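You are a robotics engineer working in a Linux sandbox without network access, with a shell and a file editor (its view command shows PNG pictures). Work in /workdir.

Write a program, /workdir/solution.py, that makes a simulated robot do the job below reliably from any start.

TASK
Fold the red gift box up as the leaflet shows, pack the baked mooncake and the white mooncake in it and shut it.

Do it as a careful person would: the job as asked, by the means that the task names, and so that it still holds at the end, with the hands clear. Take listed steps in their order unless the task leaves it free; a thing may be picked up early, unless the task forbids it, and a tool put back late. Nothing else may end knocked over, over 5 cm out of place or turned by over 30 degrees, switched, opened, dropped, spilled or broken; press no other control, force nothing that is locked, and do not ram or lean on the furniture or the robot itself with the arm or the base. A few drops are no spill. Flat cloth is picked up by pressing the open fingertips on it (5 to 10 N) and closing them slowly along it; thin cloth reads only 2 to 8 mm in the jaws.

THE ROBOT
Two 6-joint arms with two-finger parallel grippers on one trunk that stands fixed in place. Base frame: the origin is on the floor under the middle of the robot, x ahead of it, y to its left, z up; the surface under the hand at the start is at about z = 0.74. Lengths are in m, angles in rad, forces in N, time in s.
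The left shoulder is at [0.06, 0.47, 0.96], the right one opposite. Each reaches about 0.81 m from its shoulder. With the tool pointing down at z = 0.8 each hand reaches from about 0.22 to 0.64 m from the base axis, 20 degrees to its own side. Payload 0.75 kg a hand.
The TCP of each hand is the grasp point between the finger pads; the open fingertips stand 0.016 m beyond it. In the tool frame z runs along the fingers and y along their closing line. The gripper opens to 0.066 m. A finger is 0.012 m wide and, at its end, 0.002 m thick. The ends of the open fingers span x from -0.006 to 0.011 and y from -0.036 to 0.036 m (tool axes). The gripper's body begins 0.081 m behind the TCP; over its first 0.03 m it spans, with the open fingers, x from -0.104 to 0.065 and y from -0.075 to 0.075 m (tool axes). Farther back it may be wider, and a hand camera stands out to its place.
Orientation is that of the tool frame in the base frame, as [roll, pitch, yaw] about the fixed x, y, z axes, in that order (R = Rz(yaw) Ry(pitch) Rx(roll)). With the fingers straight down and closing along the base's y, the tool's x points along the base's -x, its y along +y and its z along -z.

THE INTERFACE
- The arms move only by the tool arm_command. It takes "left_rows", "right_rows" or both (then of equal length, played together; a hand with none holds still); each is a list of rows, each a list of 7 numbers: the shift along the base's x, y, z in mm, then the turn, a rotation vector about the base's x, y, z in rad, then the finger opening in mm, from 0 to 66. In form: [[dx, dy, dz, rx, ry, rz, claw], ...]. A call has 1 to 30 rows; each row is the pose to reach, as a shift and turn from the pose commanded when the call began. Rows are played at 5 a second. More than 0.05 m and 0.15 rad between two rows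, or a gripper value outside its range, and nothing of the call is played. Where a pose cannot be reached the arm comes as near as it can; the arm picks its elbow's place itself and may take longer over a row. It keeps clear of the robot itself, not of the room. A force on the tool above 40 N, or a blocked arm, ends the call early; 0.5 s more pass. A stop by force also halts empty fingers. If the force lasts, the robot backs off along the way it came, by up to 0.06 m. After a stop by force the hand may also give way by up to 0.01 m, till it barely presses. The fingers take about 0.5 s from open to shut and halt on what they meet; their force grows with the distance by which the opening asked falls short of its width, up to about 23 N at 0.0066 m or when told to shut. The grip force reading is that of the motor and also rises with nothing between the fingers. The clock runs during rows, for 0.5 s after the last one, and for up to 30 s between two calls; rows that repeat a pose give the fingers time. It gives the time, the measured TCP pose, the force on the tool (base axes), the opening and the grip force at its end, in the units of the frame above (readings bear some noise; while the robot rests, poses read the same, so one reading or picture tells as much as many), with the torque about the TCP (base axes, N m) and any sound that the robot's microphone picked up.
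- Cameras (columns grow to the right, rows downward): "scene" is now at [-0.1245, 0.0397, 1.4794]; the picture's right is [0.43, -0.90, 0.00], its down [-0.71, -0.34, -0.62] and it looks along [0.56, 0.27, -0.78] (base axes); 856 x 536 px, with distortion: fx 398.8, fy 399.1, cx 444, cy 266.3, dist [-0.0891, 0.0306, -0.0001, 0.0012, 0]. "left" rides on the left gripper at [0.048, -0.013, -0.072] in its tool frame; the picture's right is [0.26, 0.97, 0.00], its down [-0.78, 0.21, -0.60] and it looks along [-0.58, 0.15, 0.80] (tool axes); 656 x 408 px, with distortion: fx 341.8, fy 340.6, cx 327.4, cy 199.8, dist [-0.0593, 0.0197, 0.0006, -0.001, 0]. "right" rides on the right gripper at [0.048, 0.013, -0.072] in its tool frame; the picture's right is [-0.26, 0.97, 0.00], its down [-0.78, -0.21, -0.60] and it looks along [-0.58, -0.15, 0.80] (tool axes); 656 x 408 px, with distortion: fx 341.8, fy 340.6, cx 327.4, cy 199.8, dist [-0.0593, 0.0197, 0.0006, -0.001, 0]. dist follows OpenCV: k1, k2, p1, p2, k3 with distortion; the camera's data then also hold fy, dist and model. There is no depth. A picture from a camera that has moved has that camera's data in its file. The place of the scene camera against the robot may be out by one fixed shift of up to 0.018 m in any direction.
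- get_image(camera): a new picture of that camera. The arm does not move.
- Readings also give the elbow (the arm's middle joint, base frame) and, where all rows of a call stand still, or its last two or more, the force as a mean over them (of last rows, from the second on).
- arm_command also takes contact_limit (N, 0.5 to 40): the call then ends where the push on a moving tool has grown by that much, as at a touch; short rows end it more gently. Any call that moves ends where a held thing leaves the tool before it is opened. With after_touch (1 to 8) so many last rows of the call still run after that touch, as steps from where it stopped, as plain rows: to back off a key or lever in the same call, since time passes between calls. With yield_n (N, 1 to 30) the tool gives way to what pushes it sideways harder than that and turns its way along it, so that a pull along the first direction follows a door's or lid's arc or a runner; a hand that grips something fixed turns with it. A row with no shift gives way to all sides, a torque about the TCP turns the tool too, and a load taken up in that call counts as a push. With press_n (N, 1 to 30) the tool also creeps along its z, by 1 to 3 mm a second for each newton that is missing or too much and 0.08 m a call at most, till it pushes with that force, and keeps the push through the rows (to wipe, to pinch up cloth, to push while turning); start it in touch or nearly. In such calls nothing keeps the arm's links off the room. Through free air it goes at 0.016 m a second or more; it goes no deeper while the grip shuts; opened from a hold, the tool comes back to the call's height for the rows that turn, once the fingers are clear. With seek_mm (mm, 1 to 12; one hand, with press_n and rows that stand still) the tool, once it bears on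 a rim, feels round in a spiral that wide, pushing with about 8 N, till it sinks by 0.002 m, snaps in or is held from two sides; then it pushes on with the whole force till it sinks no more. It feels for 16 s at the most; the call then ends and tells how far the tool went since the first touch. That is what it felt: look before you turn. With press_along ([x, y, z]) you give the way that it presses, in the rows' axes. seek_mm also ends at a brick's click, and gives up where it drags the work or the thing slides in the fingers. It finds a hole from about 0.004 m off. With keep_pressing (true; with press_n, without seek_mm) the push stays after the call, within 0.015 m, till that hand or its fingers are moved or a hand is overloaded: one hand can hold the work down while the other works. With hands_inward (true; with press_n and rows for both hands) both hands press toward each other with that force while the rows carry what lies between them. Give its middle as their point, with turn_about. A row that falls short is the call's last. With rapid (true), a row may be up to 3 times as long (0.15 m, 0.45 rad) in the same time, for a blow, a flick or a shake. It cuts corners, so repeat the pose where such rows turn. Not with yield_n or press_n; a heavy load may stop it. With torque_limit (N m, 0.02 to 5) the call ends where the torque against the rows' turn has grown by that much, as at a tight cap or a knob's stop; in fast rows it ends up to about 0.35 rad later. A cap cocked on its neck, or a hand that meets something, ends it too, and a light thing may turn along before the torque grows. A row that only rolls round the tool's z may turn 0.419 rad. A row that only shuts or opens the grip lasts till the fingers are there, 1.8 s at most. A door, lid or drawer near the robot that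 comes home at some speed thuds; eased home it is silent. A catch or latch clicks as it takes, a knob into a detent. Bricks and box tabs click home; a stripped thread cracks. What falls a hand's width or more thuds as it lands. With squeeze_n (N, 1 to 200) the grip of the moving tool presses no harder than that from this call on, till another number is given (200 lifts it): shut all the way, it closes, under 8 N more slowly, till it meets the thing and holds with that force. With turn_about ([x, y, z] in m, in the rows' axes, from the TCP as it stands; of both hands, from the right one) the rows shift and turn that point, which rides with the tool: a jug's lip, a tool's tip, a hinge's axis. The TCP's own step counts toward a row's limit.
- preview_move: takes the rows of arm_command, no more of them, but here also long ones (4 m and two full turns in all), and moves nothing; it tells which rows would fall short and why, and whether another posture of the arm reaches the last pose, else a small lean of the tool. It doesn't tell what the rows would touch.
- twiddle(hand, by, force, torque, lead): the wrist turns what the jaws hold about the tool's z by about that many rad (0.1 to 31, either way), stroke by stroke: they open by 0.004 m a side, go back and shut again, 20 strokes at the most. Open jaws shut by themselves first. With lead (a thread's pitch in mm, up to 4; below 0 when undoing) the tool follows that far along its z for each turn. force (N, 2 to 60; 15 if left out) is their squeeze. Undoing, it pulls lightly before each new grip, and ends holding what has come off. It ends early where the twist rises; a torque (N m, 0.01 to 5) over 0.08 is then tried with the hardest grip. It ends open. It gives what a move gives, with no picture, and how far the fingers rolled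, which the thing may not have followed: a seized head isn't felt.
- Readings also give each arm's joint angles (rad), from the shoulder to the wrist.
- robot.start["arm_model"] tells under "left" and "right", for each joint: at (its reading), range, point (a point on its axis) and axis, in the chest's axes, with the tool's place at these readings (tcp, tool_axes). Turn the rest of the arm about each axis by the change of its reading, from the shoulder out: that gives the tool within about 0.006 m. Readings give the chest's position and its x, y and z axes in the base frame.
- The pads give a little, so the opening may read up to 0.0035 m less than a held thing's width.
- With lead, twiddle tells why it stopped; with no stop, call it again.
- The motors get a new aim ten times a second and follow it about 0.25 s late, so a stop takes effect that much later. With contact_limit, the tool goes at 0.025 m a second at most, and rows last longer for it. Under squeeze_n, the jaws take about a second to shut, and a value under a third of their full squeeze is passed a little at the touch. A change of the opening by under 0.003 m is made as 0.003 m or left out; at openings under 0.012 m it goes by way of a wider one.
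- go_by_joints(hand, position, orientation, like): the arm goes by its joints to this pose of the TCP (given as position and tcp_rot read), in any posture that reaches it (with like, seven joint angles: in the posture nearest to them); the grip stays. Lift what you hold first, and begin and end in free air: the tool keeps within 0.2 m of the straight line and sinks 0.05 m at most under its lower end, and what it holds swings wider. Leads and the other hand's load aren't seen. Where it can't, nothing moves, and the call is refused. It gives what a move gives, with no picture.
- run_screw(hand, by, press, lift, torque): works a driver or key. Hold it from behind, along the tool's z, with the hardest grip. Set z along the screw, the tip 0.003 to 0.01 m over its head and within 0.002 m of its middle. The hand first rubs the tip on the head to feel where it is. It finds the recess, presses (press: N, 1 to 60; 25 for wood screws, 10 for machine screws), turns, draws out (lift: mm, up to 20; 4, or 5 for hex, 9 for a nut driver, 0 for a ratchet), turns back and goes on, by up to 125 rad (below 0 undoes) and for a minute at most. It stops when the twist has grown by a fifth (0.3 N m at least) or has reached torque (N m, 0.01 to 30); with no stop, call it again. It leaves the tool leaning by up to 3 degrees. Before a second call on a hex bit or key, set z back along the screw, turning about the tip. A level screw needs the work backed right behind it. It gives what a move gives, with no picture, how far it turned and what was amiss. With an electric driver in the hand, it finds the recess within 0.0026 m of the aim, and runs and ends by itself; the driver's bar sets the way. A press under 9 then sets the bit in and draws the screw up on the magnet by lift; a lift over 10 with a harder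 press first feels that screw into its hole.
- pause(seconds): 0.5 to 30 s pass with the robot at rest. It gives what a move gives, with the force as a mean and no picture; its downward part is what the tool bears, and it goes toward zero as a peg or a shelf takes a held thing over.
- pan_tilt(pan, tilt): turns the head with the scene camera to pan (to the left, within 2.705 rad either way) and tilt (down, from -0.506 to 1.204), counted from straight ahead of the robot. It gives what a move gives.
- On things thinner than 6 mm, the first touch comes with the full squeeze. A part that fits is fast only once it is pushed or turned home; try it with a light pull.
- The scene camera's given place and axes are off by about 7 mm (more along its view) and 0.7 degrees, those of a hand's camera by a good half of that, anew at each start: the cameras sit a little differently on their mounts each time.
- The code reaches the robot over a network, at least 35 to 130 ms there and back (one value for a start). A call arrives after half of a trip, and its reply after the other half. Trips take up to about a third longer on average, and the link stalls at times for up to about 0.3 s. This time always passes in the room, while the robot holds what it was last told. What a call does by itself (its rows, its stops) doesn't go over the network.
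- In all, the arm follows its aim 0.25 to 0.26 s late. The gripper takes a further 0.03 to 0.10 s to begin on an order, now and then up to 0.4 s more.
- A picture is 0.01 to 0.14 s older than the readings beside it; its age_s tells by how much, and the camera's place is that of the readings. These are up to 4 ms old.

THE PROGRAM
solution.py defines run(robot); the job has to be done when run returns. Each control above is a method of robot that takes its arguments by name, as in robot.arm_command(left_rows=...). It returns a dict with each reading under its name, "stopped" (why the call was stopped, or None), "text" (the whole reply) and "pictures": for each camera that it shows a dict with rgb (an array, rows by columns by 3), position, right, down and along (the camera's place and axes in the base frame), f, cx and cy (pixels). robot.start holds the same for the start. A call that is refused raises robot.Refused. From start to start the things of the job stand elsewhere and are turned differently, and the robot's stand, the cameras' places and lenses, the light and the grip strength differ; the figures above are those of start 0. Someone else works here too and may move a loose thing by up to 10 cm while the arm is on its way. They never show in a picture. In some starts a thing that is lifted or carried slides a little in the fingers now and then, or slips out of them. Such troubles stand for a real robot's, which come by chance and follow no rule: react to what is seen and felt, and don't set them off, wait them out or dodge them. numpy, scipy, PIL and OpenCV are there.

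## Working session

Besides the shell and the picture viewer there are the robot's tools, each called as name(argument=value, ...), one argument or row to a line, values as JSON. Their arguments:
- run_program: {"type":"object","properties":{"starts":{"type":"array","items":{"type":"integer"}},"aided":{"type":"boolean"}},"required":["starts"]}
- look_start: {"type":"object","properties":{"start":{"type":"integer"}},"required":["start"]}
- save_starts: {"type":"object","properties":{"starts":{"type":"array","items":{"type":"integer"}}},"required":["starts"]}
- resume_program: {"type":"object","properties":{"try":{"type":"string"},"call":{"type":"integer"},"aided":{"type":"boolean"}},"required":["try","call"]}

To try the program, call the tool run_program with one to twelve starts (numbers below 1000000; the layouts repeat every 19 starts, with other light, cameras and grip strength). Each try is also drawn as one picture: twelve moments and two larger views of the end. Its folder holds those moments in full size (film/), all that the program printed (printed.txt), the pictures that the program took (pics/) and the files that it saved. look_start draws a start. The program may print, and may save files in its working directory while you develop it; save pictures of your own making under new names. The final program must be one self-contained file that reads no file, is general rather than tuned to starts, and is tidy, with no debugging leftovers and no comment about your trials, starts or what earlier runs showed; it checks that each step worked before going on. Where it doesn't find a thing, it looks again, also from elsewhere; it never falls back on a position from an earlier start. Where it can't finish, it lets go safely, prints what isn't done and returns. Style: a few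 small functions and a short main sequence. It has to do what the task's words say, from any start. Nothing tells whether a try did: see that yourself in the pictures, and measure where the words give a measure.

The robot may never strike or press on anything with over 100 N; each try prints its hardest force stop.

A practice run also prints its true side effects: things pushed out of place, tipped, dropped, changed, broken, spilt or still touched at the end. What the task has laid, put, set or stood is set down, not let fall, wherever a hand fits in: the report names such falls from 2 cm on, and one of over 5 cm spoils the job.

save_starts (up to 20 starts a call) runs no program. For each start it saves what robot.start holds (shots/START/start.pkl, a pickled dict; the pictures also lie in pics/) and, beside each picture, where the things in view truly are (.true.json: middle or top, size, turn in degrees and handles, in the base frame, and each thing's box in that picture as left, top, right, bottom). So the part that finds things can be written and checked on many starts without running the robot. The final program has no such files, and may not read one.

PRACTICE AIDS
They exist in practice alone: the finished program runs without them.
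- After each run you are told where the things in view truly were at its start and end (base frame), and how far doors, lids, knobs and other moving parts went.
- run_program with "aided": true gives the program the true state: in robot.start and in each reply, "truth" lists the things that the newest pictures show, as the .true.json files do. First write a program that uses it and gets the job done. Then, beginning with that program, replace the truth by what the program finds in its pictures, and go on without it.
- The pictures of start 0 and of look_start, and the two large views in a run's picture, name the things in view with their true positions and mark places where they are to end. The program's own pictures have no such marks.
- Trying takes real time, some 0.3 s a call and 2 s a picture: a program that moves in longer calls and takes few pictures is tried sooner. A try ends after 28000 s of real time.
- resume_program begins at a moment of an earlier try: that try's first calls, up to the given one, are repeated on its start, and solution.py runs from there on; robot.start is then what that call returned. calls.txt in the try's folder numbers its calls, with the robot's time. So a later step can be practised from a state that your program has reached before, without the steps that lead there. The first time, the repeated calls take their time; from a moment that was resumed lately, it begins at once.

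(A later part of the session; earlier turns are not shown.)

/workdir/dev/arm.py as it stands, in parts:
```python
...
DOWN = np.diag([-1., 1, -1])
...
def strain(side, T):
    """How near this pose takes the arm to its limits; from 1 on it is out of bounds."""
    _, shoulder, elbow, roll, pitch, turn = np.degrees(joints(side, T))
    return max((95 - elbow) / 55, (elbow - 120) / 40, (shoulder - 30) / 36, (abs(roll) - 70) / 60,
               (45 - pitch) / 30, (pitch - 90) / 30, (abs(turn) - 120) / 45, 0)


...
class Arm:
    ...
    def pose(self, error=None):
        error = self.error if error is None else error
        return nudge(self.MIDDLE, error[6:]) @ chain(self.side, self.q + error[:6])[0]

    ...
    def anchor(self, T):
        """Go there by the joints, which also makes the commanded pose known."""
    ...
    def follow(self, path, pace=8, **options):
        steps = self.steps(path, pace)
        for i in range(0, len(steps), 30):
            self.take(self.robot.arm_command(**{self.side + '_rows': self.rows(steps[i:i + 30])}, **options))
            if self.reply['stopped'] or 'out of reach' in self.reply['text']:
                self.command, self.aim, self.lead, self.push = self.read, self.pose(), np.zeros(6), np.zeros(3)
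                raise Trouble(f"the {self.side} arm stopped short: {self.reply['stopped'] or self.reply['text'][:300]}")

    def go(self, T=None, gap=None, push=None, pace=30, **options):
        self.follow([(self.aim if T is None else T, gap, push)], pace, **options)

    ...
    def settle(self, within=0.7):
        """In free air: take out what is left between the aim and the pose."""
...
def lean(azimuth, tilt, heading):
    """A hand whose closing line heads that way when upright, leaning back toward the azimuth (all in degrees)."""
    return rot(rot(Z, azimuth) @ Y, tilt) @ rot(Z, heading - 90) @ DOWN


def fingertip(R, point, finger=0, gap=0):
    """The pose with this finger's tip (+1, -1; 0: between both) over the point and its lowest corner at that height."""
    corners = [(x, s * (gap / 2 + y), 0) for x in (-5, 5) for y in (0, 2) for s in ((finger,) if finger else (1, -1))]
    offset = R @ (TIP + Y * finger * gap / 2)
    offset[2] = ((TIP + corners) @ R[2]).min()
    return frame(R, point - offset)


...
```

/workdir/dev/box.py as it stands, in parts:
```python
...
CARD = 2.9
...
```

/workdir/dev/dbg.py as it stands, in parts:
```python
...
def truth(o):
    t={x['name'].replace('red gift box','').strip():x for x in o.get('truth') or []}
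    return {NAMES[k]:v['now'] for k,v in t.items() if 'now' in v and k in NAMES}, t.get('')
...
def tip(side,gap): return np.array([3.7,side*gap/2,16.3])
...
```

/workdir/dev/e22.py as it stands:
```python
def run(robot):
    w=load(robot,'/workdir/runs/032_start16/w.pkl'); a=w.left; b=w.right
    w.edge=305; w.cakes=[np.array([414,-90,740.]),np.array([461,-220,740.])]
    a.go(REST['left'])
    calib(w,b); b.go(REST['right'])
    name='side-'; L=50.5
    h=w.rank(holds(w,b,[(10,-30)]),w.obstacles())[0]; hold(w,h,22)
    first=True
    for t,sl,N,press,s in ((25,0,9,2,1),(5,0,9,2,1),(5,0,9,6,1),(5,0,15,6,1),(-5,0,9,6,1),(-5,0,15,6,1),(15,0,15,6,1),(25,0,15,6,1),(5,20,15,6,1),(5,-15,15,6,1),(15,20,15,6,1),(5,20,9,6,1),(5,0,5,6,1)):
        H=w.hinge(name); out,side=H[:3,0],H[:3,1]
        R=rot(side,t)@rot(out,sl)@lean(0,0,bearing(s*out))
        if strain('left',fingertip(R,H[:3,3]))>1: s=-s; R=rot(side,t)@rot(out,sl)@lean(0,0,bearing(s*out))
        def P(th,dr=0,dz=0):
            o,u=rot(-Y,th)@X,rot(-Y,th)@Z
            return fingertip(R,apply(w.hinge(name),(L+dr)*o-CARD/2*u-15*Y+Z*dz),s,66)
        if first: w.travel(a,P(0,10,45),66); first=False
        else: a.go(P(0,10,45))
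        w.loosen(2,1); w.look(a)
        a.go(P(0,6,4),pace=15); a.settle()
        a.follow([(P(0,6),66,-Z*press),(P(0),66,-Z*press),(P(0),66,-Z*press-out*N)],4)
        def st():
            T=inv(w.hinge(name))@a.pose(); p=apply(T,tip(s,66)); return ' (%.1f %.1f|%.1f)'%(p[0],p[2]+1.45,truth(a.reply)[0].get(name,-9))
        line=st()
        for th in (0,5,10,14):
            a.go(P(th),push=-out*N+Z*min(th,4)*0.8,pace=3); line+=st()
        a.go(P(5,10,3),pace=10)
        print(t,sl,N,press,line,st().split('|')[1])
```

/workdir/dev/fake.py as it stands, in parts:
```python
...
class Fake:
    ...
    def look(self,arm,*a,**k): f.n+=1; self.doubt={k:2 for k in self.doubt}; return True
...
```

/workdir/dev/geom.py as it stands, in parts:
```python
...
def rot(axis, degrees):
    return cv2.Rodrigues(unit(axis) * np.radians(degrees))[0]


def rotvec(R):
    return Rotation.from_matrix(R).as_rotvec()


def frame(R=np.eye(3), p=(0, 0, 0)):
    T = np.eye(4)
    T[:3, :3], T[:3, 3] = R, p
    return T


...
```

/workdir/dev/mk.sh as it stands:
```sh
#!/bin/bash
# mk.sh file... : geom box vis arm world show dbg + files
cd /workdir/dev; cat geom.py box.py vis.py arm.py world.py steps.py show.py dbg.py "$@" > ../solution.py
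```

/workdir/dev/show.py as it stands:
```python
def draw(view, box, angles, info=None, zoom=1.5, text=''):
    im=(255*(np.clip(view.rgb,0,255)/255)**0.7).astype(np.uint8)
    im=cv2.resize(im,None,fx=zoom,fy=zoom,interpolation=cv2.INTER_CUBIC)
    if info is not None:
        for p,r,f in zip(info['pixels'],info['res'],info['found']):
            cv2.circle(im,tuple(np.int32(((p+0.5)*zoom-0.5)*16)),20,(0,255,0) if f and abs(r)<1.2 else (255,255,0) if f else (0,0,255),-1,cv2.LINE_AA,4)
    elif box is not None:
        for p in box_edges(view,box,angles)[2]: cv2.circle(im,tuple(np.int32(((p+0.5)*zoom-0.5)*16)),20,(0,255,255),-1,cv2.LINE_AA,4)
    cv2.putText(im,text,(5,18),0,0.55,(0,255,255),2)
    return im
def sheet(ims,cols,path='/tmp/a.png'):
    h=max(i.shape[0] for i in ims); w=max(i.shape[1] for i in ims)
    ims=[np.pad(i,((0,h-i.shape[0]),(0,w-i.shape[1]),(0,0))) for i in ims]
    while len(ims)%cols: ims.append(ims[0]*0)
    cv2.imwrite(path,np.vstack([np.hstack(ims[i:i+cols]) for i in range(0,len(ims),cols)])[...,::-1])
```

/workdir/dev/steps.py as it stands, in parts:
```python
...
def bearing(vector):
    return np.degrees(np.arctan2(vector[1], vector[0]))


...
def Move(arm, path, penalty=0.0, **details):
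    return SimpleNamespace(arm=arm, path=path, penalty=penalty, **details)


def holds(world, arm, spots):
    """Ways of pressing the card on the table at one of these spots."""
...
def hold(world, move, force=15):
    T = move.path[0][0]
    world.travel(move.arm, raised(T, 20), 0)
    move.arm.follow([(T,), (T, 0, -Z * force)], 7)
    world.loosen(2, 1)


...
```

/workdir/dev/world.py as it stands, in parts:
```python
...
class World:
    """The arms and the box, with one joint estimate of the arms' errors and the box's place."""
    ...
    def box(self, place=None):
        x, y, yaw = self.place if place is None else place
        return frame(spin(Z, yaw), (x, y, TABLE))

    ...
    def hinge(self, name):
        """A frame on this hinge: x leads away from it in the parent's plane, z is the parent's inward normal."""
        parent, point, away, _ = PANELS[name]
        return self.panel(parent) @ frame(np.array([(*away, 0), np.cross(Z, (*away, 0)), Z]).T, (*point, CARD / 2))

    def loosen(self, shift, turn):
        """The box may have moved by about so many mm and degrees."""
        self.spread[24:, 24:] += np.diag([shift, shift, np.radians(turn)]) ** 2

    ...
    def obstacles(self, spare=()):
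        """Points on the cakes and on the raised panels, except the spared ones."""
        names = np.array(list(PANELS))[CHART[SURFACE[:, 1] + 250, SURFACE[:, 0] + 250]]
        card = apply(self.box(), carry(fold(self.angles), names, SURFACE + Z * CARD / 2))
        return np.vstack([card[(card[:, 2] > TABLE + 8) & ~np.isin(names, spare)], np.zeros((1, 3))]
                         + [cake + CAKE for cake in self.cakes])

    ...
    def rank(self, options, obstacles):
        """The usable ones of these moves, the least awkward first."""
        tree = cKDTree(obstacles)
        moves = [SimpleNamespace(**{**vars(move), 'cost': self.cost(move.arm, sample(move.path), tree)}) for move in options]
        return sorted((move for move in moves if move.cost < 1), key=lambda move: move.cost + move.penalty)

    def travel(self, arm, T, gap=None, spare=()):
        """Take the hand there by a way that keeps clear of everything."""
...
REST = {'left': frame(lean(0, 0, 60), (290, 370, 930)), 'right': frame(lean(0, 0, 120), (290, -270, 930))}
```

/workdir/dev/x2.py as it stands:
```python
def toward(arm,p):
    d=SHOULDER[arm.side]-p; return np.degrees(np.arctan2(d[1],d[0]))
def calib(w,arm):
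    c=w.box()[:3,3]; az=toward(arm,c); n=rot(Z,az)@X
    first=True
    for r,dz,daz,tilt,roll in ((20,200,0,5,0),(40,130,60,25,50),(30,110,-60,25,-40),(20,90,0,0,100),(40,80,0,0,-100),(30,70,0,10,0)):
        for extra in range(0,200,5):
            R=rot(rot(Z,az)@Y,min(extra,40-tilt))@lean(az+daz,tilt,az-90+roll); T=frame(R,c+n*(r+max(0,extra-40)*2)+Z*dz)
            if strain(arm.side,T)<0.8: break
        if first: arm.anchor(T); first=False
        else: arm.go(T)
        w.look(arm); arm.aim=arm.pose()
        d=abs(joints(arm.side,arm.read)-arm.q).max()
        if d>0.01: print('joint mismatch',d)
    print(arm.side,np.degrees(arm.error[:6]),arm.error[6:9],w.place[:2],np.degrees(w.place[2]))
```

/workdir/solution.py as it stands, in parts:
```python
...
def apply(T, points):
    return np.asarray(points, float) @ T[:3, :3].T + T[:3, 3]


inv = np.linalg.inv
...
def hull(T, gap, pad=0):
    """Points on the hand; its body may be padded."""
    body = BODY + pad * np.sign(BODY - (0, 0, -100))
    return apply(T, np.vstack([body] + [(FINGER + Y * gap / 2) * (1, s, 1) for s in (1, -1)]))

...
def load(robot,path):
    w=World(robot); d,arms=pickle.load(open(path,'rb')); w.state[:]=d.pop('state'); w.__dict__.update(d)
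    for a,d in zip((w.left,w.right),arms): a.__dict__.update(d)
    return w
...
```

View /tmp/a.png

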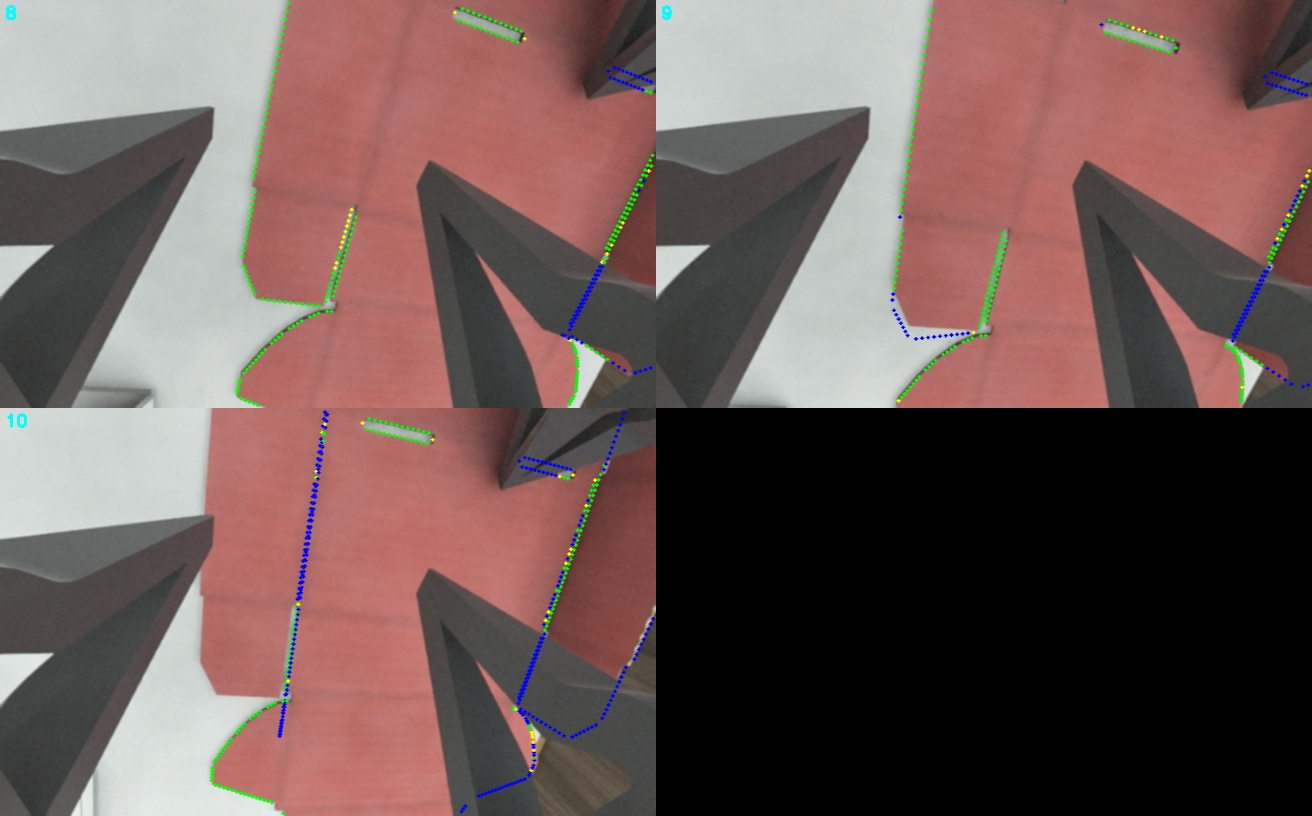

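```bash
cd /workdir/dev; sed -i 's/holds(w,b,\[(10,-30)\])/holds(w,b,[(0,-36)])/' e22.py; ./mk.sh x2.py e22.py; python3 fake.py 2>&1 | tail -1; tail -2 ../runs/034_start16/calls.txt
```

```text
sim 242.40000000000006 calls 186 cpu 2.1709370613098145
244 212.7 s get_image
245 216.5 s arm_command
```

resume_program(
  try="032_start16",
  call=230,
  aided=true,
)

```text
start 16: the program crashed; ended at 230 s after 20 calls; force stops 0; side effects: gift box is still touched; picture: runs/035_start16/film.png
truly, at the start (base frame, m): red gift box middle [0.441, 0.205, 0.741], turned -12.0 degrees; baked mooncake middle [0.414, -0.09, 0.755], turned -27.0 degrees; red gift box inside top [0.441, 0.207, 0.743], turned -12.0 degrees; white mooncake middle [0.461, -0.22, 0.755], turned -89.0 degrees; red gift box left front ear middle [0.32, 0.152, 0.741], turned to -0.0 degrees (shut 90.0, open 0.0); red gift box left side middle [0.336, 0.228, 0.741], turned to -0.0 degrees (shut 90.0, open 0.0); red gift box front wall middle [0.425, 0.13, 0.741], turned to -0.0 degrees (shut 90.0, open 0.0); red gift box wall top middle [0.419, 0.102, 0.741], turned to -0.0 degrees (shut 90.0, open 0.0); red gift box inner wall middle [0.413, 0.074, 0.741], turned to -0.0 degrees (shut 90.0, open 0.0); red gift box left back ear middle [0.353, 0.303, 0.741], turned to 0.0 degrees (shut 90.0, open 0.0); red gift box back wall middle [0.457, 0.281, 0.741], turned to -0.0 degrees (shut 90.0, open 0.0); red gift box left lid wing middle [0.381, 0.373, 0.741], turned to 0.0 degrees (shut 90.0, open 0.0); red gift box right front ear middle [0.529, 0.107, 0.741], turned to -0.0 degrees (shut 90.0, open 0.0); red gift box right side middle [0.546, 0.183, 0.741], turned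 to -0.0 degrees (shut 90.0, open 0.0); red gift box lid middle [0.473, 0.351, 0.741], turned to -0.0 degrees (shut 90.0, open 0.0); red gift box right back ear middle [0.562, 0.258, 0.741], turned to 0.0 degrees (shut 90.0, open 0.0)
truly, at the end (base frame, m): red gift box middle [0.432, 0.156, 0.741], turned -1.0 degrees; baked mooncake middle [0.414, -0.09, 0.755], turned -27.0 degrees; red gift box inside top [0.432, 0.158, 0.743], turned -1.0 degrees; white mooncake middle [0.461, -0.22, 0.755], turned -89.0 degrees; red gift box front wall middle [0.431, 0.079, 0.742], turned to 0.0 degrees (shut 90.0, open 0.0); red gift box left side middle [0.325, 0.157, 0.742], turned to 0.1 degrees (shut 90.0, open 0.0); red gift box wall top middle [0.431, 0.05, 0.742], turned to 0.0 degrees (shut 90.0, open 0.0); red gift box left back ear middle [0.326, 0.234, 0.742], turned to 0.1 degrees (shut 90.0, open 0.0); red gift box inner wall middle [0.43, 0.021, 0.742], turned to 0.0 degrees (shut 90.0, open 0.0); red gift box left front ear middle [0.324, 0.08, 0.742], turned to 0.2 degrees (shut 90.0, open 0.0); red gift box back wall middle [0.433, 0.233, 0.741], turned to 0.0 degrees (shut 90.0, open 0.0); red gift box right front ear middle [0.538, 0.077, 0.742], turned to 0.1 degrees (shut 90.0, open 0.0); red gift box right side middle [0.539, 0.155, 0.742], turned to 0.2 degrees (shut 90.0, open 0.0); red gift box left lid wing middle [0.339, 0.309, 0.742], turned to 0.1 degrees (shut 90.0, open 0.0); red gift box right back ear middle [0.54, 0.232, 0.742], turned to 0.2 degrees (shut 90.0, open 0.0); red gift box lid middle [0.433, 0.305, 0.742], turned to 0.0 degrees (shut 90.0, open 0.0)
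truly, parts that move: red gift box left front ear turns from 90 (shut) to 0 (open) degrees: -0 at the start, -0 to 0.2 on the way, 0.2 at the end; red gift box left side turns from 90 (shut) to 0 (open) degrees: -0 at the start, -0 to 0.1 on the way, 0.1 at the end; red gift box front wall turns from 90 (shut) to 0 (open) degrees: -0 at the start, -0 to -0 on the way, 0 at the end; red gift box wall top turns from 90 (shut) to 0 (open) degrees: -0 at the start, -0 to -0 on the way, 0 at the end; red gift box inner wall turns from 90 (shut) to 0 (open) degrees: -0 at the start, -0 to -0 on the way, 0 at the end; red gift box left back ear turns from 90 (shut) to 0 (open) degrees: 0 at the start, 0 to 0.1 on the way, 0.1 at the end; red gift box back wall turns from 90 (shut) to 0 (open) degrees: -0 at the start, -0 to -0 on the way, 0 at the end; red gift box left lid wing turns from 90 (shut) to 0 (open) degrees: 0 at the start, 0 to 0.1 on the way, 0.1 at the end
right [ 0.  -0.2  0.4  0.5 -2.1  1.5] [-2.5 -0.3 -0.2] [431.4 155.8] -0.6982449061739394
Traceback (most recent call last):
  File "solution.py", line 815, in run
    a.go(P(0,6,4),pace=15); a.settle()
    ~~~~^^^^^^^^^^^^^^^^^^
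  File "solution.py", line 450, in go
    self.follow([(self.aim if T is None else T, gap, push)], pace, **options)
    ~~~~~~~~~~~^^^^^^^^^^^^^^^^^^^^^^^^^^^^^^^^^^^^^^^^^^^^^^^^^^^^^^^^^^^^^^
  File "solution.py", line 447, in follow
    raise Trouble(f"the {self.side} arm stopped short: {self.reply['stopped'] or self.reply['text'][:300]}")
<run_path>.Trouble: the left arm stopped short: time_s: 230.1
left_position: [0.3077, 0.1646, 0.7931]
left_tcp_rot: [2.717, 0.066, 1.635]
left_wrist_force: [-0.3, -2.0, 2.4]
left_ft_torque: [0.07, 0.01, 0.0]
left_finger_gap: 0.0655
left_gripper_force: 0.1
left_joint angles: [1.066, 0.374, 0.0, 2.14, -0.782, 0.515, 0.243]
left_elbow: [0.14, 0.3259
```

```bash
cd /workdir/dev; sed -i "s/self.reply\['text'\]\[:300\]/self.reply['text'][self.reply['text'].find('out of reach'):][:200]/" arm.py; cat > e23.py <<'E'
import re
def run(robot):
    w=World(robot); a=w.left; b=w.right
    rng=np.random.default_rng(0); log=[]
    for k in range(6):
        az=-130+rng.uniform(-30,30)
        B=frame(lean(az,rng.uniform(15,35),az+90+(0,0,90,0,-90,40)[k]),(330,40,850))
        a.anchor(frame(DOWN,(330,400,900))); b.anchor(B); b.go(gap=(0,0,0,66,66,0)[k])
        for j in range(30):
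            for _ in range(100):
                R=lean(rng.uniform(0,200),rng.uniform(0,35),rng.uniform(0,360)); p=np.array([330,40,850])+rng.normal(size=3)*(25,10,20)
                d=rot(Z,rng.uniform(10,150))@X
                if max(strain('left',frame(R,p+d*s)) for s in (0,100,220))<0.9: break
            gap=float(rng.choice([0,66]))
            def row(s):
                return [*(p+d*s-a.command[:3,3]).tolist(),*rotvec(R@a.command[:3,:3].T).tolist(),gap]
            ss=list(range(230,-2,-8))
            t=robot.preview_move(left_rows=[row(s) for s in ss])['text']
            m=re.search(r'row (\d+): ([^;]*); short by ([\d.]+)',t)
            if m: log.append((b.command,b.read,b.gap,frame(R,p+d*ss[int(m[1])-1]),d,gap,m[2],float(m[3]),int(m[1])))
            if k==0 and j<2: print(t[:400])
    pickle.dump(log,open('log.pkl','wb'))
E
./mk.sh x2.py e23.py
```

```text
(no output)
```

run_program(
  starts=[16],
  aided=true,
)

```text
start 16: the program ran to its end; ended at 50 s after 198 calls; force stops 0; side effects: none; picture: runs/036_start16/film.png
truly, at the start (base frame, m): red gift box middle [0.441, 0.205, 0.741], turned -12.0 degrees; baked mooncake middle [0.414, -0.09, 0.755], turned -27.0 degrees; red gift box inside top [0.441, 0.207, 0.743], turned -12.0 degrees; white mooncake middle [0.461, -0.22, 0.755], turned -89.0 degrees; red gift box left front ear middle [0.32, 0.152, 0.741], turned to -0.0 degrees (shut 90.0, open 0.0); red gift box left side middle [0.336, 0.228, 0.741], turned to -0.0 degrees (shut 90.0, open 0.0); red gift box front wall middle [0.425, 0.13, 0.741], turned to -0.0 degrees (shut 90.0, open 0.0); red gift box wall top middle [0.419, 0.102, 0.741], turned to -0.0 degrees (shut 90.0, open 0.0);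 red gift box inner wall middle [0.413, 0.074, 0.741], turned to -0.0 degrees (shut 90.0, open 0.0); red gift box left back ear middle [0.353, 0.303, 0.741], turned to 0.0 degrees (shut 90.0, open 0.0); red gift box back wall middle [0.457, 0.281, 0.741], turned to -0.0 degrees (shut 90.0, open 0.0); red gift box left lid wing middle [0.381, 0.373, 0.741], turned to 0.0 degrees (shut 90.0, open 0.0); red gift box right front ear middle [0.529, 0.107, 0.741], turned to -0.0 degrees (shut 90.0, open 0.0); red gift box right side middle [0.546, 0.183, 0.741], turned to -0.0 degrees (shut 90.0, open 0.0); red gift box lid middle [0.473, 0.351, 0.741], turned to -0.0 degrees (shut 90.0, open 0.0); red gift box right back ear middle [0.562, 0.258, 0.741], turned to 0.0 degrees (shut 90.0, open 0.0)
truly, at the end (base frame, m): red gift box middle [0.441, 0.205, 0.741], turned -12.0 degrees; baked mooncake middle [0.414, -0.09, 0.755], turned -27.0 degrees; red gift box inside top [0.441, 0.207, 0.743], turned -12.0 degrees; white mooncake middle [0.461, -0.22, 0.755], turned -89.0 degrees; red gift box inner wall middle [0.413, 0.074, 0.741], turned to -0.0 degrees (shut 90.0, open 0.0); red gift box wall top middle [0.419, 0.102, 0.741], turned to -0.0 degrees (shut 90.0, open 0.0); red gift box left front ear middle [0.32, 0.152, 0.741], turned to -0.0 degrees (shut 90.0, open 0.0); red gift box left lid wing middle [0.381, 0.373, 0.741], turned to 0.0 degrees (shut 90.0, open 0.0); red gift box front wall middle [0.425, 0.13, 0.741], turned to -0.0 degrees (shut 90.0, open 0.0); red gift box left back ear middle [0.353, 0.303, 0.741], turned to 0.0 degrees (shut 90.0, open 0.0); red gift box left side middle [0.336, 0.228, 0.741], turned to -0.0 degrees (shut 90.0, open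 0.0); red gift box lid middle [0.473, 0.351, 0.741], turned to -0.0 degrees (shut 90.0, open 0.0); red gift box lid flap middle [0.487, 0.417, 0.741], turned to -0.0 degrees (shut 90.0, open 0.0); red gift box back wall middle [0.457, 0.281, 0.741], turned to -0.0 degrees (shut 90.0, open 0.0); red gift box right front ear middle [0.529, 0.107, 0.741], turned to -0.0 degrees (shut 90.0, open 0.0); red gift box right side middle [0.546, 0.183, 0.741], turned to -0.0 degrees (shut 90.0, open 0.0)
truly, parts that move: red gift box left front ear turns from 90 (shut) to 0 (open) degrees: -0 at the start, -0 to -0 on the way, -0 at the end; red gift box left side turns from 90 (shut) to 0 (open) degrees: -0 at the start, -0 to -0 on the way, -0 at the end; red gift box front wall turns from 90 (shut) to 0 (open) degrees: -0 at the start, -0 to -0 on the way, -0 at the end; red gift box wall top turns from 90 (shut) to 0 (open) degrees: -0 at the start, -0 to -0 on the way, -0 at the end; red gift box inner wall turns from 90 (shut) to 0 (open) degrees: -0 at the start, -0 to -0 on the way, -0 at the end; red gift box left back ear turns from 90 (shut) to 0 (open) degrees: 0 at the start, 0 to 0 on the way, 0 at the end; red gift box back wall turns from 90 (shut) to 0 (open) degrees: -0 at the start, -0 to -0 on the way, -0 at the end; red gift box left lid wing turns from 90 (shut) to 0 (open) degrees: 0 at the start, 0 to 0 on the way, 0 at the end
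left hand would fall short: row 28, 29 (row 28: the arm would meet the other arm; short by 0.008 m and 0.0 rad; no clear posture reaches the last pose from here; it does with the tool turned by [-0.105, -0.244, 0.0] rad about the base axes)
left hand would fall short: row 1, 2, 3, 4, 5, 6, 7, 8, 19, 20, 21, 22, 23, 24, 25, 26, 27, 28, 29 (row 1: the arm would meet the robot's body; short by 0.061 m and 0.576 rad; no clear posture reaches the last pose from here; it does with the tool turned by [-0.524, 0.052, 0.0] rad about the base axes)
```

```bash
cd /workdir; cat > /tmp/j.py <<'E'
import pickle,sys; sys.path.insert(0,'/workdir')
from solution import *
log=pickle.load(open('/workdir/runs/036_start16/log.pkl','rb'))
out=[]
for Bc,Br,bg,T,d,gap,why,short,row in log:
    if 'other arm' not in why or row==1: continue
    T=frame(p=d*short*1000)@T
    A=hull(T,gap); B=hull(Br,bg)
    dist,i=cKDTree(B).query(A); j=dist.argmin()
    out.append((dist[j],cKDTree(hull(Bc,bg)).query(A)[0].min(),short*1000,apply(inv(T),A[j]).round(),apply(inv(Br),B[i[j]]).round(),gap,bg))
out.sort(key=lambda r:-r[0])
print(len(out),np.percentile([o[0] for o in out],[0,10,50,90,100]))
for o in out[:22]: print('%.0f %.0f %.0f'%o[:3],*o[3:])
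E
python3 /tmp/j.py
```

```text
97 [ 0.3  0.9  1.7  3.3 14.2]
14 12 3 [-108.  -22.  -89.] [  -0.  -32. -158.] 0.0 0.0
6 3 11 [  30.  -19. -144.] [ 65.  25. -89.] 0.0 0.0
4 5 8 [ -30.  -32. -172.] [ 65.  12. -89.] 66.0 0.0
4 2 11 [-108.   22. -101.] [  30.   32. -158.] 66.0 0.0
4 2 4 [ -79.   22. -124.] [ 65.  25. -89.] 0.0 0.0
4 6 8 [-108.    7. -101.] [  30.  -32. -172.] 0.0 0.0
4 4 9 [-79.  22. -89.] [  65.   25. -100.] 0.0 0.0
3 3 10 [-14. -36. -20.] [-22. -75. -84.] 66.0 0.0
3 2 5 [ -94.  -22. -101.] [  15.  -32. -115.] 66.0 66.0
3 2 6 [ -65.   22. -101.] [  55.  -25. -100.] 66.0 66.0
3 2 5 [ 22. -45. -69.] [  45.  -12. -100.] 0.0 0.0
3 3 8 [-51.  22. -89.] [ 22. -65. -50.] 66.0 66.0
3 2 7 [ 45. -12. -79.] [  4.  38. -62.] 0.0 0.0
3 1 9 [-79.   7. -89.] [ 55. -12. -89.] 0.0 0.0
3 2 8 [ -79.    7. -101.] [  65.  -25. -100.] 0.0 0.0
3 2 6 [  4.  40. -62.] [ 65.  12. -79.] 66.0 66.0
3 1 5 [  7.  75. -84.] [ -7.   0. -69.] 66.0 0.0
2 2 10 [ 45.  12. -79.] [  4. -54. -26.] 0.0 66.0
2 1 9 [ 55. -12. -79.] [ 23.  35. -56.] 0.0 0.0
2 1 9 [  -7.  -30. -100.] [ 65.  -0. -68.] 66.0 0.0
2 1 6 [-79.  -7. -89.] [ -65.   -7. -124.] 66.0 66.0
2 1 10 [ -22.  -22. -124.] [ 22.  75. -84.] 66.0 0.0
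```

```bash
cd /workdir/dev; python3 - <<'E'
s=open('e22.py').read()
s=s.replace("h=w.rank(holds(w,b,[(0,-36)]),w.obstacles())[0]; hold(w,h,22)","hold(w,Move(b,[(fingertip(lean(-92,40,-2),apply(w.box(),(0,-36,CARD))),0)]),20)")
s=s.replace("-15*Y+Z*dz","-30*Y+Z*dz").replace("(5,-15,15,6,1),","")
s=s.replace("R=rot(side,t)@rot(out,sl)@lean(0,0,bearing(s*out))\n        if","R=rot(side,t)@rot(out,sl)@lean(0,0,bearing(s*out))\n        if sl==0: sl=3\n        if",1)
open('e22.py','w').write(s)
E
cat >> e22.py <<'E'
        print('   gap to other',round(cKDTree(hull(b.aim,0)).query(hull(P(0),66))[0].min()),bearing(-R[:,2]).round()) if hasattr(robot,'sync') else 0
E
./mk.sh x2.py e22.py; python3 fake.py 2>&1 | grep gap | tr '\n' ' '
```

```text
   gap to other 59 172.0    gap to other 45 179.0    gap to other 45 179.0    gap to other 45 179.0    gap to other 41 -1.0    gap to other 41 -1.0    gap to other 51 179.0    gap to other 59 172.0    gap to other 73 103.0    gap to other 75 125.0    gap to other 73 103.0    gap to other 45 179.0 
```

resume_program(
  try="032_start16",
  call=230,
  aided=true,
)

```text
start 16: the program crashed; ended at 283 s after 66 calls; force stops 1, the hardest at 40 N; side effects: gift box is still touched; picture: runs/037_start16/film.png
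truly, at the start (base frame, m): red gift box middle [0.441, 0.205, 0.741], turned -12.0 degrees; baked mooncake middle [0.414, -0.09, 0.755], turned -27.0 degrees; red gift box inside top [0.441, 0.207, 0.743], turned -12.0 degrees; white mooncake middle [0.461, -0.22, 0.755], turned -89.0 degrees; red gift box left front ear middle [0.32, 0.152, 0.741], turned to -0.0 degrees (shut 90.0, open 0.0); red gift box left side middle [0.336, 0.228, 0.741], turned to -0.0 degrees (shut 90.0, open 0.0); red gift box front wall middle [0.425, 0.13, 0.741], turned to -0.0 degrees (shut 90.0, open 0.0); red gift box wall top middle [0.419, 0.102, 0.741], turned to -0.0 degrees (shut 90.0, open 0.0); red gift box inner wall middle [0.413, 0.074, 0.741], turned to -0.0 degrees (shut 90.0, open 0.0); red gift box left back ear middle [0.353, 0.303, 0.741], turned to 0.0 degrees (shut 90.0, open 0.0); red gift box back wall middle [0.457, 0.281, 0.741], turned to -0.0 degrees (shut 90.0, open 0.0); red gift box left lid wing middle [0.381, 0.373, 0.741], turned to 0.0 degrees (shut 90.0, open 0.0); red gift box right front ear middle [0.529, 0.107, 0.741], turned to -0.0 degrees (shut 90.0, open 0.0); red gift box right side middle [0.546, 0.183, 0.741], turned to -0.0 degrees (shut 90.0, open 0.0); red gift box lid middle [0.473, 0.351, 0.741], turned to -0.0 degrees (shut 90.0, open 0.0); red gift box right back ear middle [0.562, 0.258, 0.741], turned to 0.0 degrees (shut 90.0, open 0.0)
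truly, at the end (base frame, m): red gift box middle [0.436, 0.155, 0.741], turned -1.0 degrees; baked mooncake middle [0.414, -0.09, 0.755], turned -27.0 degrees; red gift box inside top [0.436, 0.157, 0.743], turned -1.0 degrees; white mooncake middle [0.461, -0.22, 0.755], turned -89.0 degrees; red gift box front wall middle [0.435, 0.078, 0.742], turned to 0.2 degrees (shut 90.0, open 0.0); red gift box left side middle [0.329, 0.158, 0.742], turned to 0.6 degrees (shut 90.0, open 0.0); red gift box left back ear middle [0.331, 0.234, 0.742], turned to 0.2 degrees (shut 90.0, open 0.0); red gift box wall top middle [0.434, 0.049, 0.742], turned to 0.0 degrees (shut 90.0, open 0.0); red gift box inner wall middle [0.434, 0.021, 0.742], turned to -0.0 degrees (shut 90.0, open 0.0); red gift box left front ear middle [0.328, 0.08, 0.742], turned to 0.2 degrees (shut 90.0, open 0.0); red gift box right front ear middle [0.542, 0.076, 0.742], turned to 0.2 degrees (shut 90.0, open 0.0); red gift box back wall middle [0.438, 0.233, 0.741], turned to 0.1 degrees (shut 90.0, open 0.0); red gift box left lid wing middle [0.345, 0.309, 0.742], turned to 0.1 degrees (shut 90.0, open 0.0); red gift box right side middle [0.544, 0.153, 0.742], turned to 0.2 degrees (shut 90.0, open 0.0); red gift box lid middle [0.44, 0.305, 0.742], turned to -0.1 degrees (shut 90.0, open 0.0); red gift box right back ear middle [0.545, 0.23, 0.742], turned to 0.2 degrees (shut 90.0, open 0.0)
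truly, parts that move: red gift box left front ear turns from 90 (shut) to 0 (open) degrees: -0 at the start, -0 to 0.2 on the way, 0.2 at the end; red gift box left side turns from 90 (shut) to 0 (open) degrees: -0 at the start, -0 to 12.8 on the way, 0.6 at the end; red gift box front wall turns from 90 (shut) to 0 (open) degrees: -0 at the start, -0 to 0.2 on the way, 0.2 at the end; red gift box wall top turns from 90 (shut) to 0 (open) degrees: -0 at the start, -0 to -0 on the way, 0 at the end; red gift box inner wall turns from 90 (shut) to 0 (open) degrees: -0 at the start, -0 to -0 on the way, -0 at the end; red gift box left back ear turns from 90 (shut) to 0 (open) degrees: 0 at the start, 0 to 0.2 on the way, 0.2 at the end; red gift box back wall turns from 90 (shut) to 0 (open) degrees: -0 at the start, -0 to 0.1 on the way, 0.1 at the end; red gift box left lid wing turns from 90 (shut) to 0 (open) degrees: 0 at the start, 0 to 0.1 on the way, 0.1 at the end
right [-0.  -0.2  0.3  0.8 -2.1  1.2] [-2.4 -0.7 -0.6] [431.5 155.8] -0.6074702092714689
25 3 9 2  (48.7 -0.2|0.0) (48.5 -0.1|-0.0) (43.6 8.5|0.7) (43.4 12.7|0.7) (42.8 17.0|0.7) 0.7)
   gap to other 60 172.0
5 3 9 2  (50.1 -1.2|0.7) (50.2 -1.2|0.7) (49.4 2.8|4.5) (48.6 7.7|9.6) (48.6 10.8|12.8) 0.0)
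   gap to other 45 180.0
5 3 9 6  (50.8 -3.0|0.0) (51.6 -2.9|0.0) (48.7 3.6|3.9) (47.3 9.1|0.1) (41.4 14.7|0.1) 0.1)
   gap to other 44 180.0
5 3 15 6  (53.5 -3.0|0.1) (52.8 -2.9|0.1) (53.2 -1.8|0.1) (36.5 14.0|0.6) (36.2 16.8|0.6) 0.6)
   gap to other 44 180.0
Traceback (most recent call last):
  File "solution.py", line 817, in run
    a.follow([(P(0,6),66,-Z*press),(P(0),66,-Z*press),(P(0),66,-Z*press-out*N)],4)
    ~~~~~~~~^^^^^^^^^^^^^^^^^^^^^^^^^^^^^^^^^^^^^^^^^^^^^^^^^^^^^^^^^^^^^^^^^^^^^^
  File "solution.py", line 447, in follow
    raise Trouble(f"the {self.side} arm stopped short: {self.reply['stopped'] or self.reply['text'][self.reply['text'].find('out of reach'):][:200]}")
<run_path>.Trouble: the left arm stopped short: stopped in row 7 (left hand): the force on the tool passed its limit at 40 N (the readings are from after the stop); the commanded pose is now the measured one
```

```bash
cd /workdir/dev; cat > e22.py <<'E'
def run(robot):
    w=load(robot,'/workdir/runs/032_start16/w.pkl'); a=w.left; b=w.right
    w.edge=305; w.cakes=[np.array([414,-90,740.]),np.array([461,-220,740.])]
    a.go(REST['left'])
    calib(w,b); b.go(REST['right'])
    L=50.5
    hold(w,Move(b,[(fingertip(lean(-92,40,-2),apply(w.box(),(0,-36,CARD))),0)]),20)
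    for name,al,sls in (('side-',-30,(0,20)),('side+',30,(-20,-30))):
     for sl in sls:
      first=True
      for t,N,press,ff in ((4,8,1.5,2),(4,8,1.5,0),(4,12,1.5,2),(10,8,1.5,2),(10,12,1.5,2),(4,8,0.3,2),(4,5,1.5,2)):
        H=w.hinge(name); out,side=H[:3,0],H[:3,1]
        s=min((1,-1),key=lambda s:strain('left',fingertip(rot(side,t)@rot(out,sl)@lean(0,0,bearing(s*out)),H[:3,3])))
        R=rot(side,t)@rot(out,sl)@lean(0,0,bearing(s*out))
        def P(th,dr=0,dz=0):
            o,u=rot(-Y,th)@X,rot(-Y,th)@Z
            return fingertip(R,apply(w.hinge(name),(L+dr)*o-CARD/2*u+al*Y+Z*dz),s,66)
        if first: w.travel(a,P(0,8,35),66); first=False; print(name,sl,s,'strain %.1f'%strain('left',P(0)),round(cKDTree(hull(b.aim,0)).query(hull(P(0),66))[0].min()))
        else: a.go(P(0,8,35))
        w.loosen(2,1); w.look(a)
        a.go(P(0,4,3),pace=15); a.settle()
        a.follow([(P(0,3),66,-Z*press),(P(0),66,-Z*press-out*2),(P(0),66,-Z*press-out*N)],3)
        def st():
            T=inv(w.hinge(name))@a.pose(); p=apply(T,tip(s,66)); return ' (%.1f %.1f|%.1f)'%(p[0],p[2]+1.45,truth(a.reply)[0].get(name,-9))
        line=st()
        a.follow([(P(th),66,-out*N+Z*ff*min(th,6)/6) for th in (3,6,10,13)],4); line+=st()
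        a.go(P(5,10,3),pace=10)
        print(t,N,press,ff,line)
E
./mk.sh x2.py e22.py; python3 fake.py 2>&1 | grep -E 'side|sim|rror'
```

```text
side- 0 -1 strain 0.3 16
side- 20 -1 strain 0.8 66
side+ -20 -1 strain 0.6 72
side+ -30 -1 strain 0.6 85
sim 278.19999999999993 calls 241 cpu 1.6994850635528564
```

```bash
cd /workdir; ls; ls dev runs; wc -l dev/*.py; cat dev/mk.sh
```

```text
dev
pics
runs
shots
solution.py
start0
dev:
arm.py
base0.py
base1.py
base2.py
box.py
dbg.py
e1.py
e10.py
e11.py
e12.py
e13.py
e14.py
e15.py
e16.py
e17.py
e18.py
e19.py
e2.py
e20.py
e21.py
e22.py
e23.py
e3.py
e4.py
e5.py
e6.py
e7.py
e8.py
e9.py
fake.py
fitlag.py
geo.py
geom.py
k.py
kin.py
looks.py
mk.sh
mont.py
old
plot.py
show.py
steps.py
trueposes.json
util.py
vis.py
world.py
x1.py
x2.py

runs:
002_start0
003_start0
004_start16
005_start16
006_start16
007_start16
008_start15
008_start16
009_start15
010_start15
011_start15
012_start15
012_start16
012_start9
013_start16
014_start15
015_start15
016_start15
017_start15
018_start15
019_start15
020_start15
021_start15
022_start15
023_start16
024_start16
025_start16
026_start15
027_start16
028_start16
029_start16
030_start16
031_start16
032_start16
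033_start16
034_start16
035_start16
036_start16
037_start16
  192 dev/arm.py
   31 dev/base0.py
   45 dev/base1.py
   46 dev/base2.py
  102 dev/box.py
   39 dev/dbg.py
   18 dev/e1.py
   22 dev/e10.py
   25 dev/e11.py
    2 dev/e12.py
   24 dev/e13.py
   20 dev/e14.py
   30 dev/e15.py
   24 dev/e16.py
   22 dev/e17.py
   18 dev/e18.py
   44 dev/e19.py
   21 dev/e2.py
   21 dev/e20.py
   16 dev/e21.py
   28 dev/e22.py
   22 dev/e23.py
   26 dev/e3.py
   18 dev/e4.py
    9 dev/e5.py
   30 dev/e6.py
   30 dev/e7.py
   33 dev/e8.py
   35 dev/e9.py
   38 dev/fake.py
   31 dev/fitlag.py
   28 dev/geo.py
   46 dev/geom.py
   25 dev/k.py
   18 dev/kin.py
    8 dev/looks.py
   14 dev/mont.py
   19 dev/plot.py
   15 dev/show.py
   93 dev/steps.py
   16 dev/util.py
  154 dev/vis.py
  140 dev/world.py
   47 dev/x1.py
   15 dev/x2.py
 1700 total
#!/bin/bash
# mk.sh file... : geom box vis arm world show dbg + files
cd /workdir/dev; cat geom.py box.py vis.py arm.py world.py steps.py show.py dbg.py "$@" > ../solution.py
```

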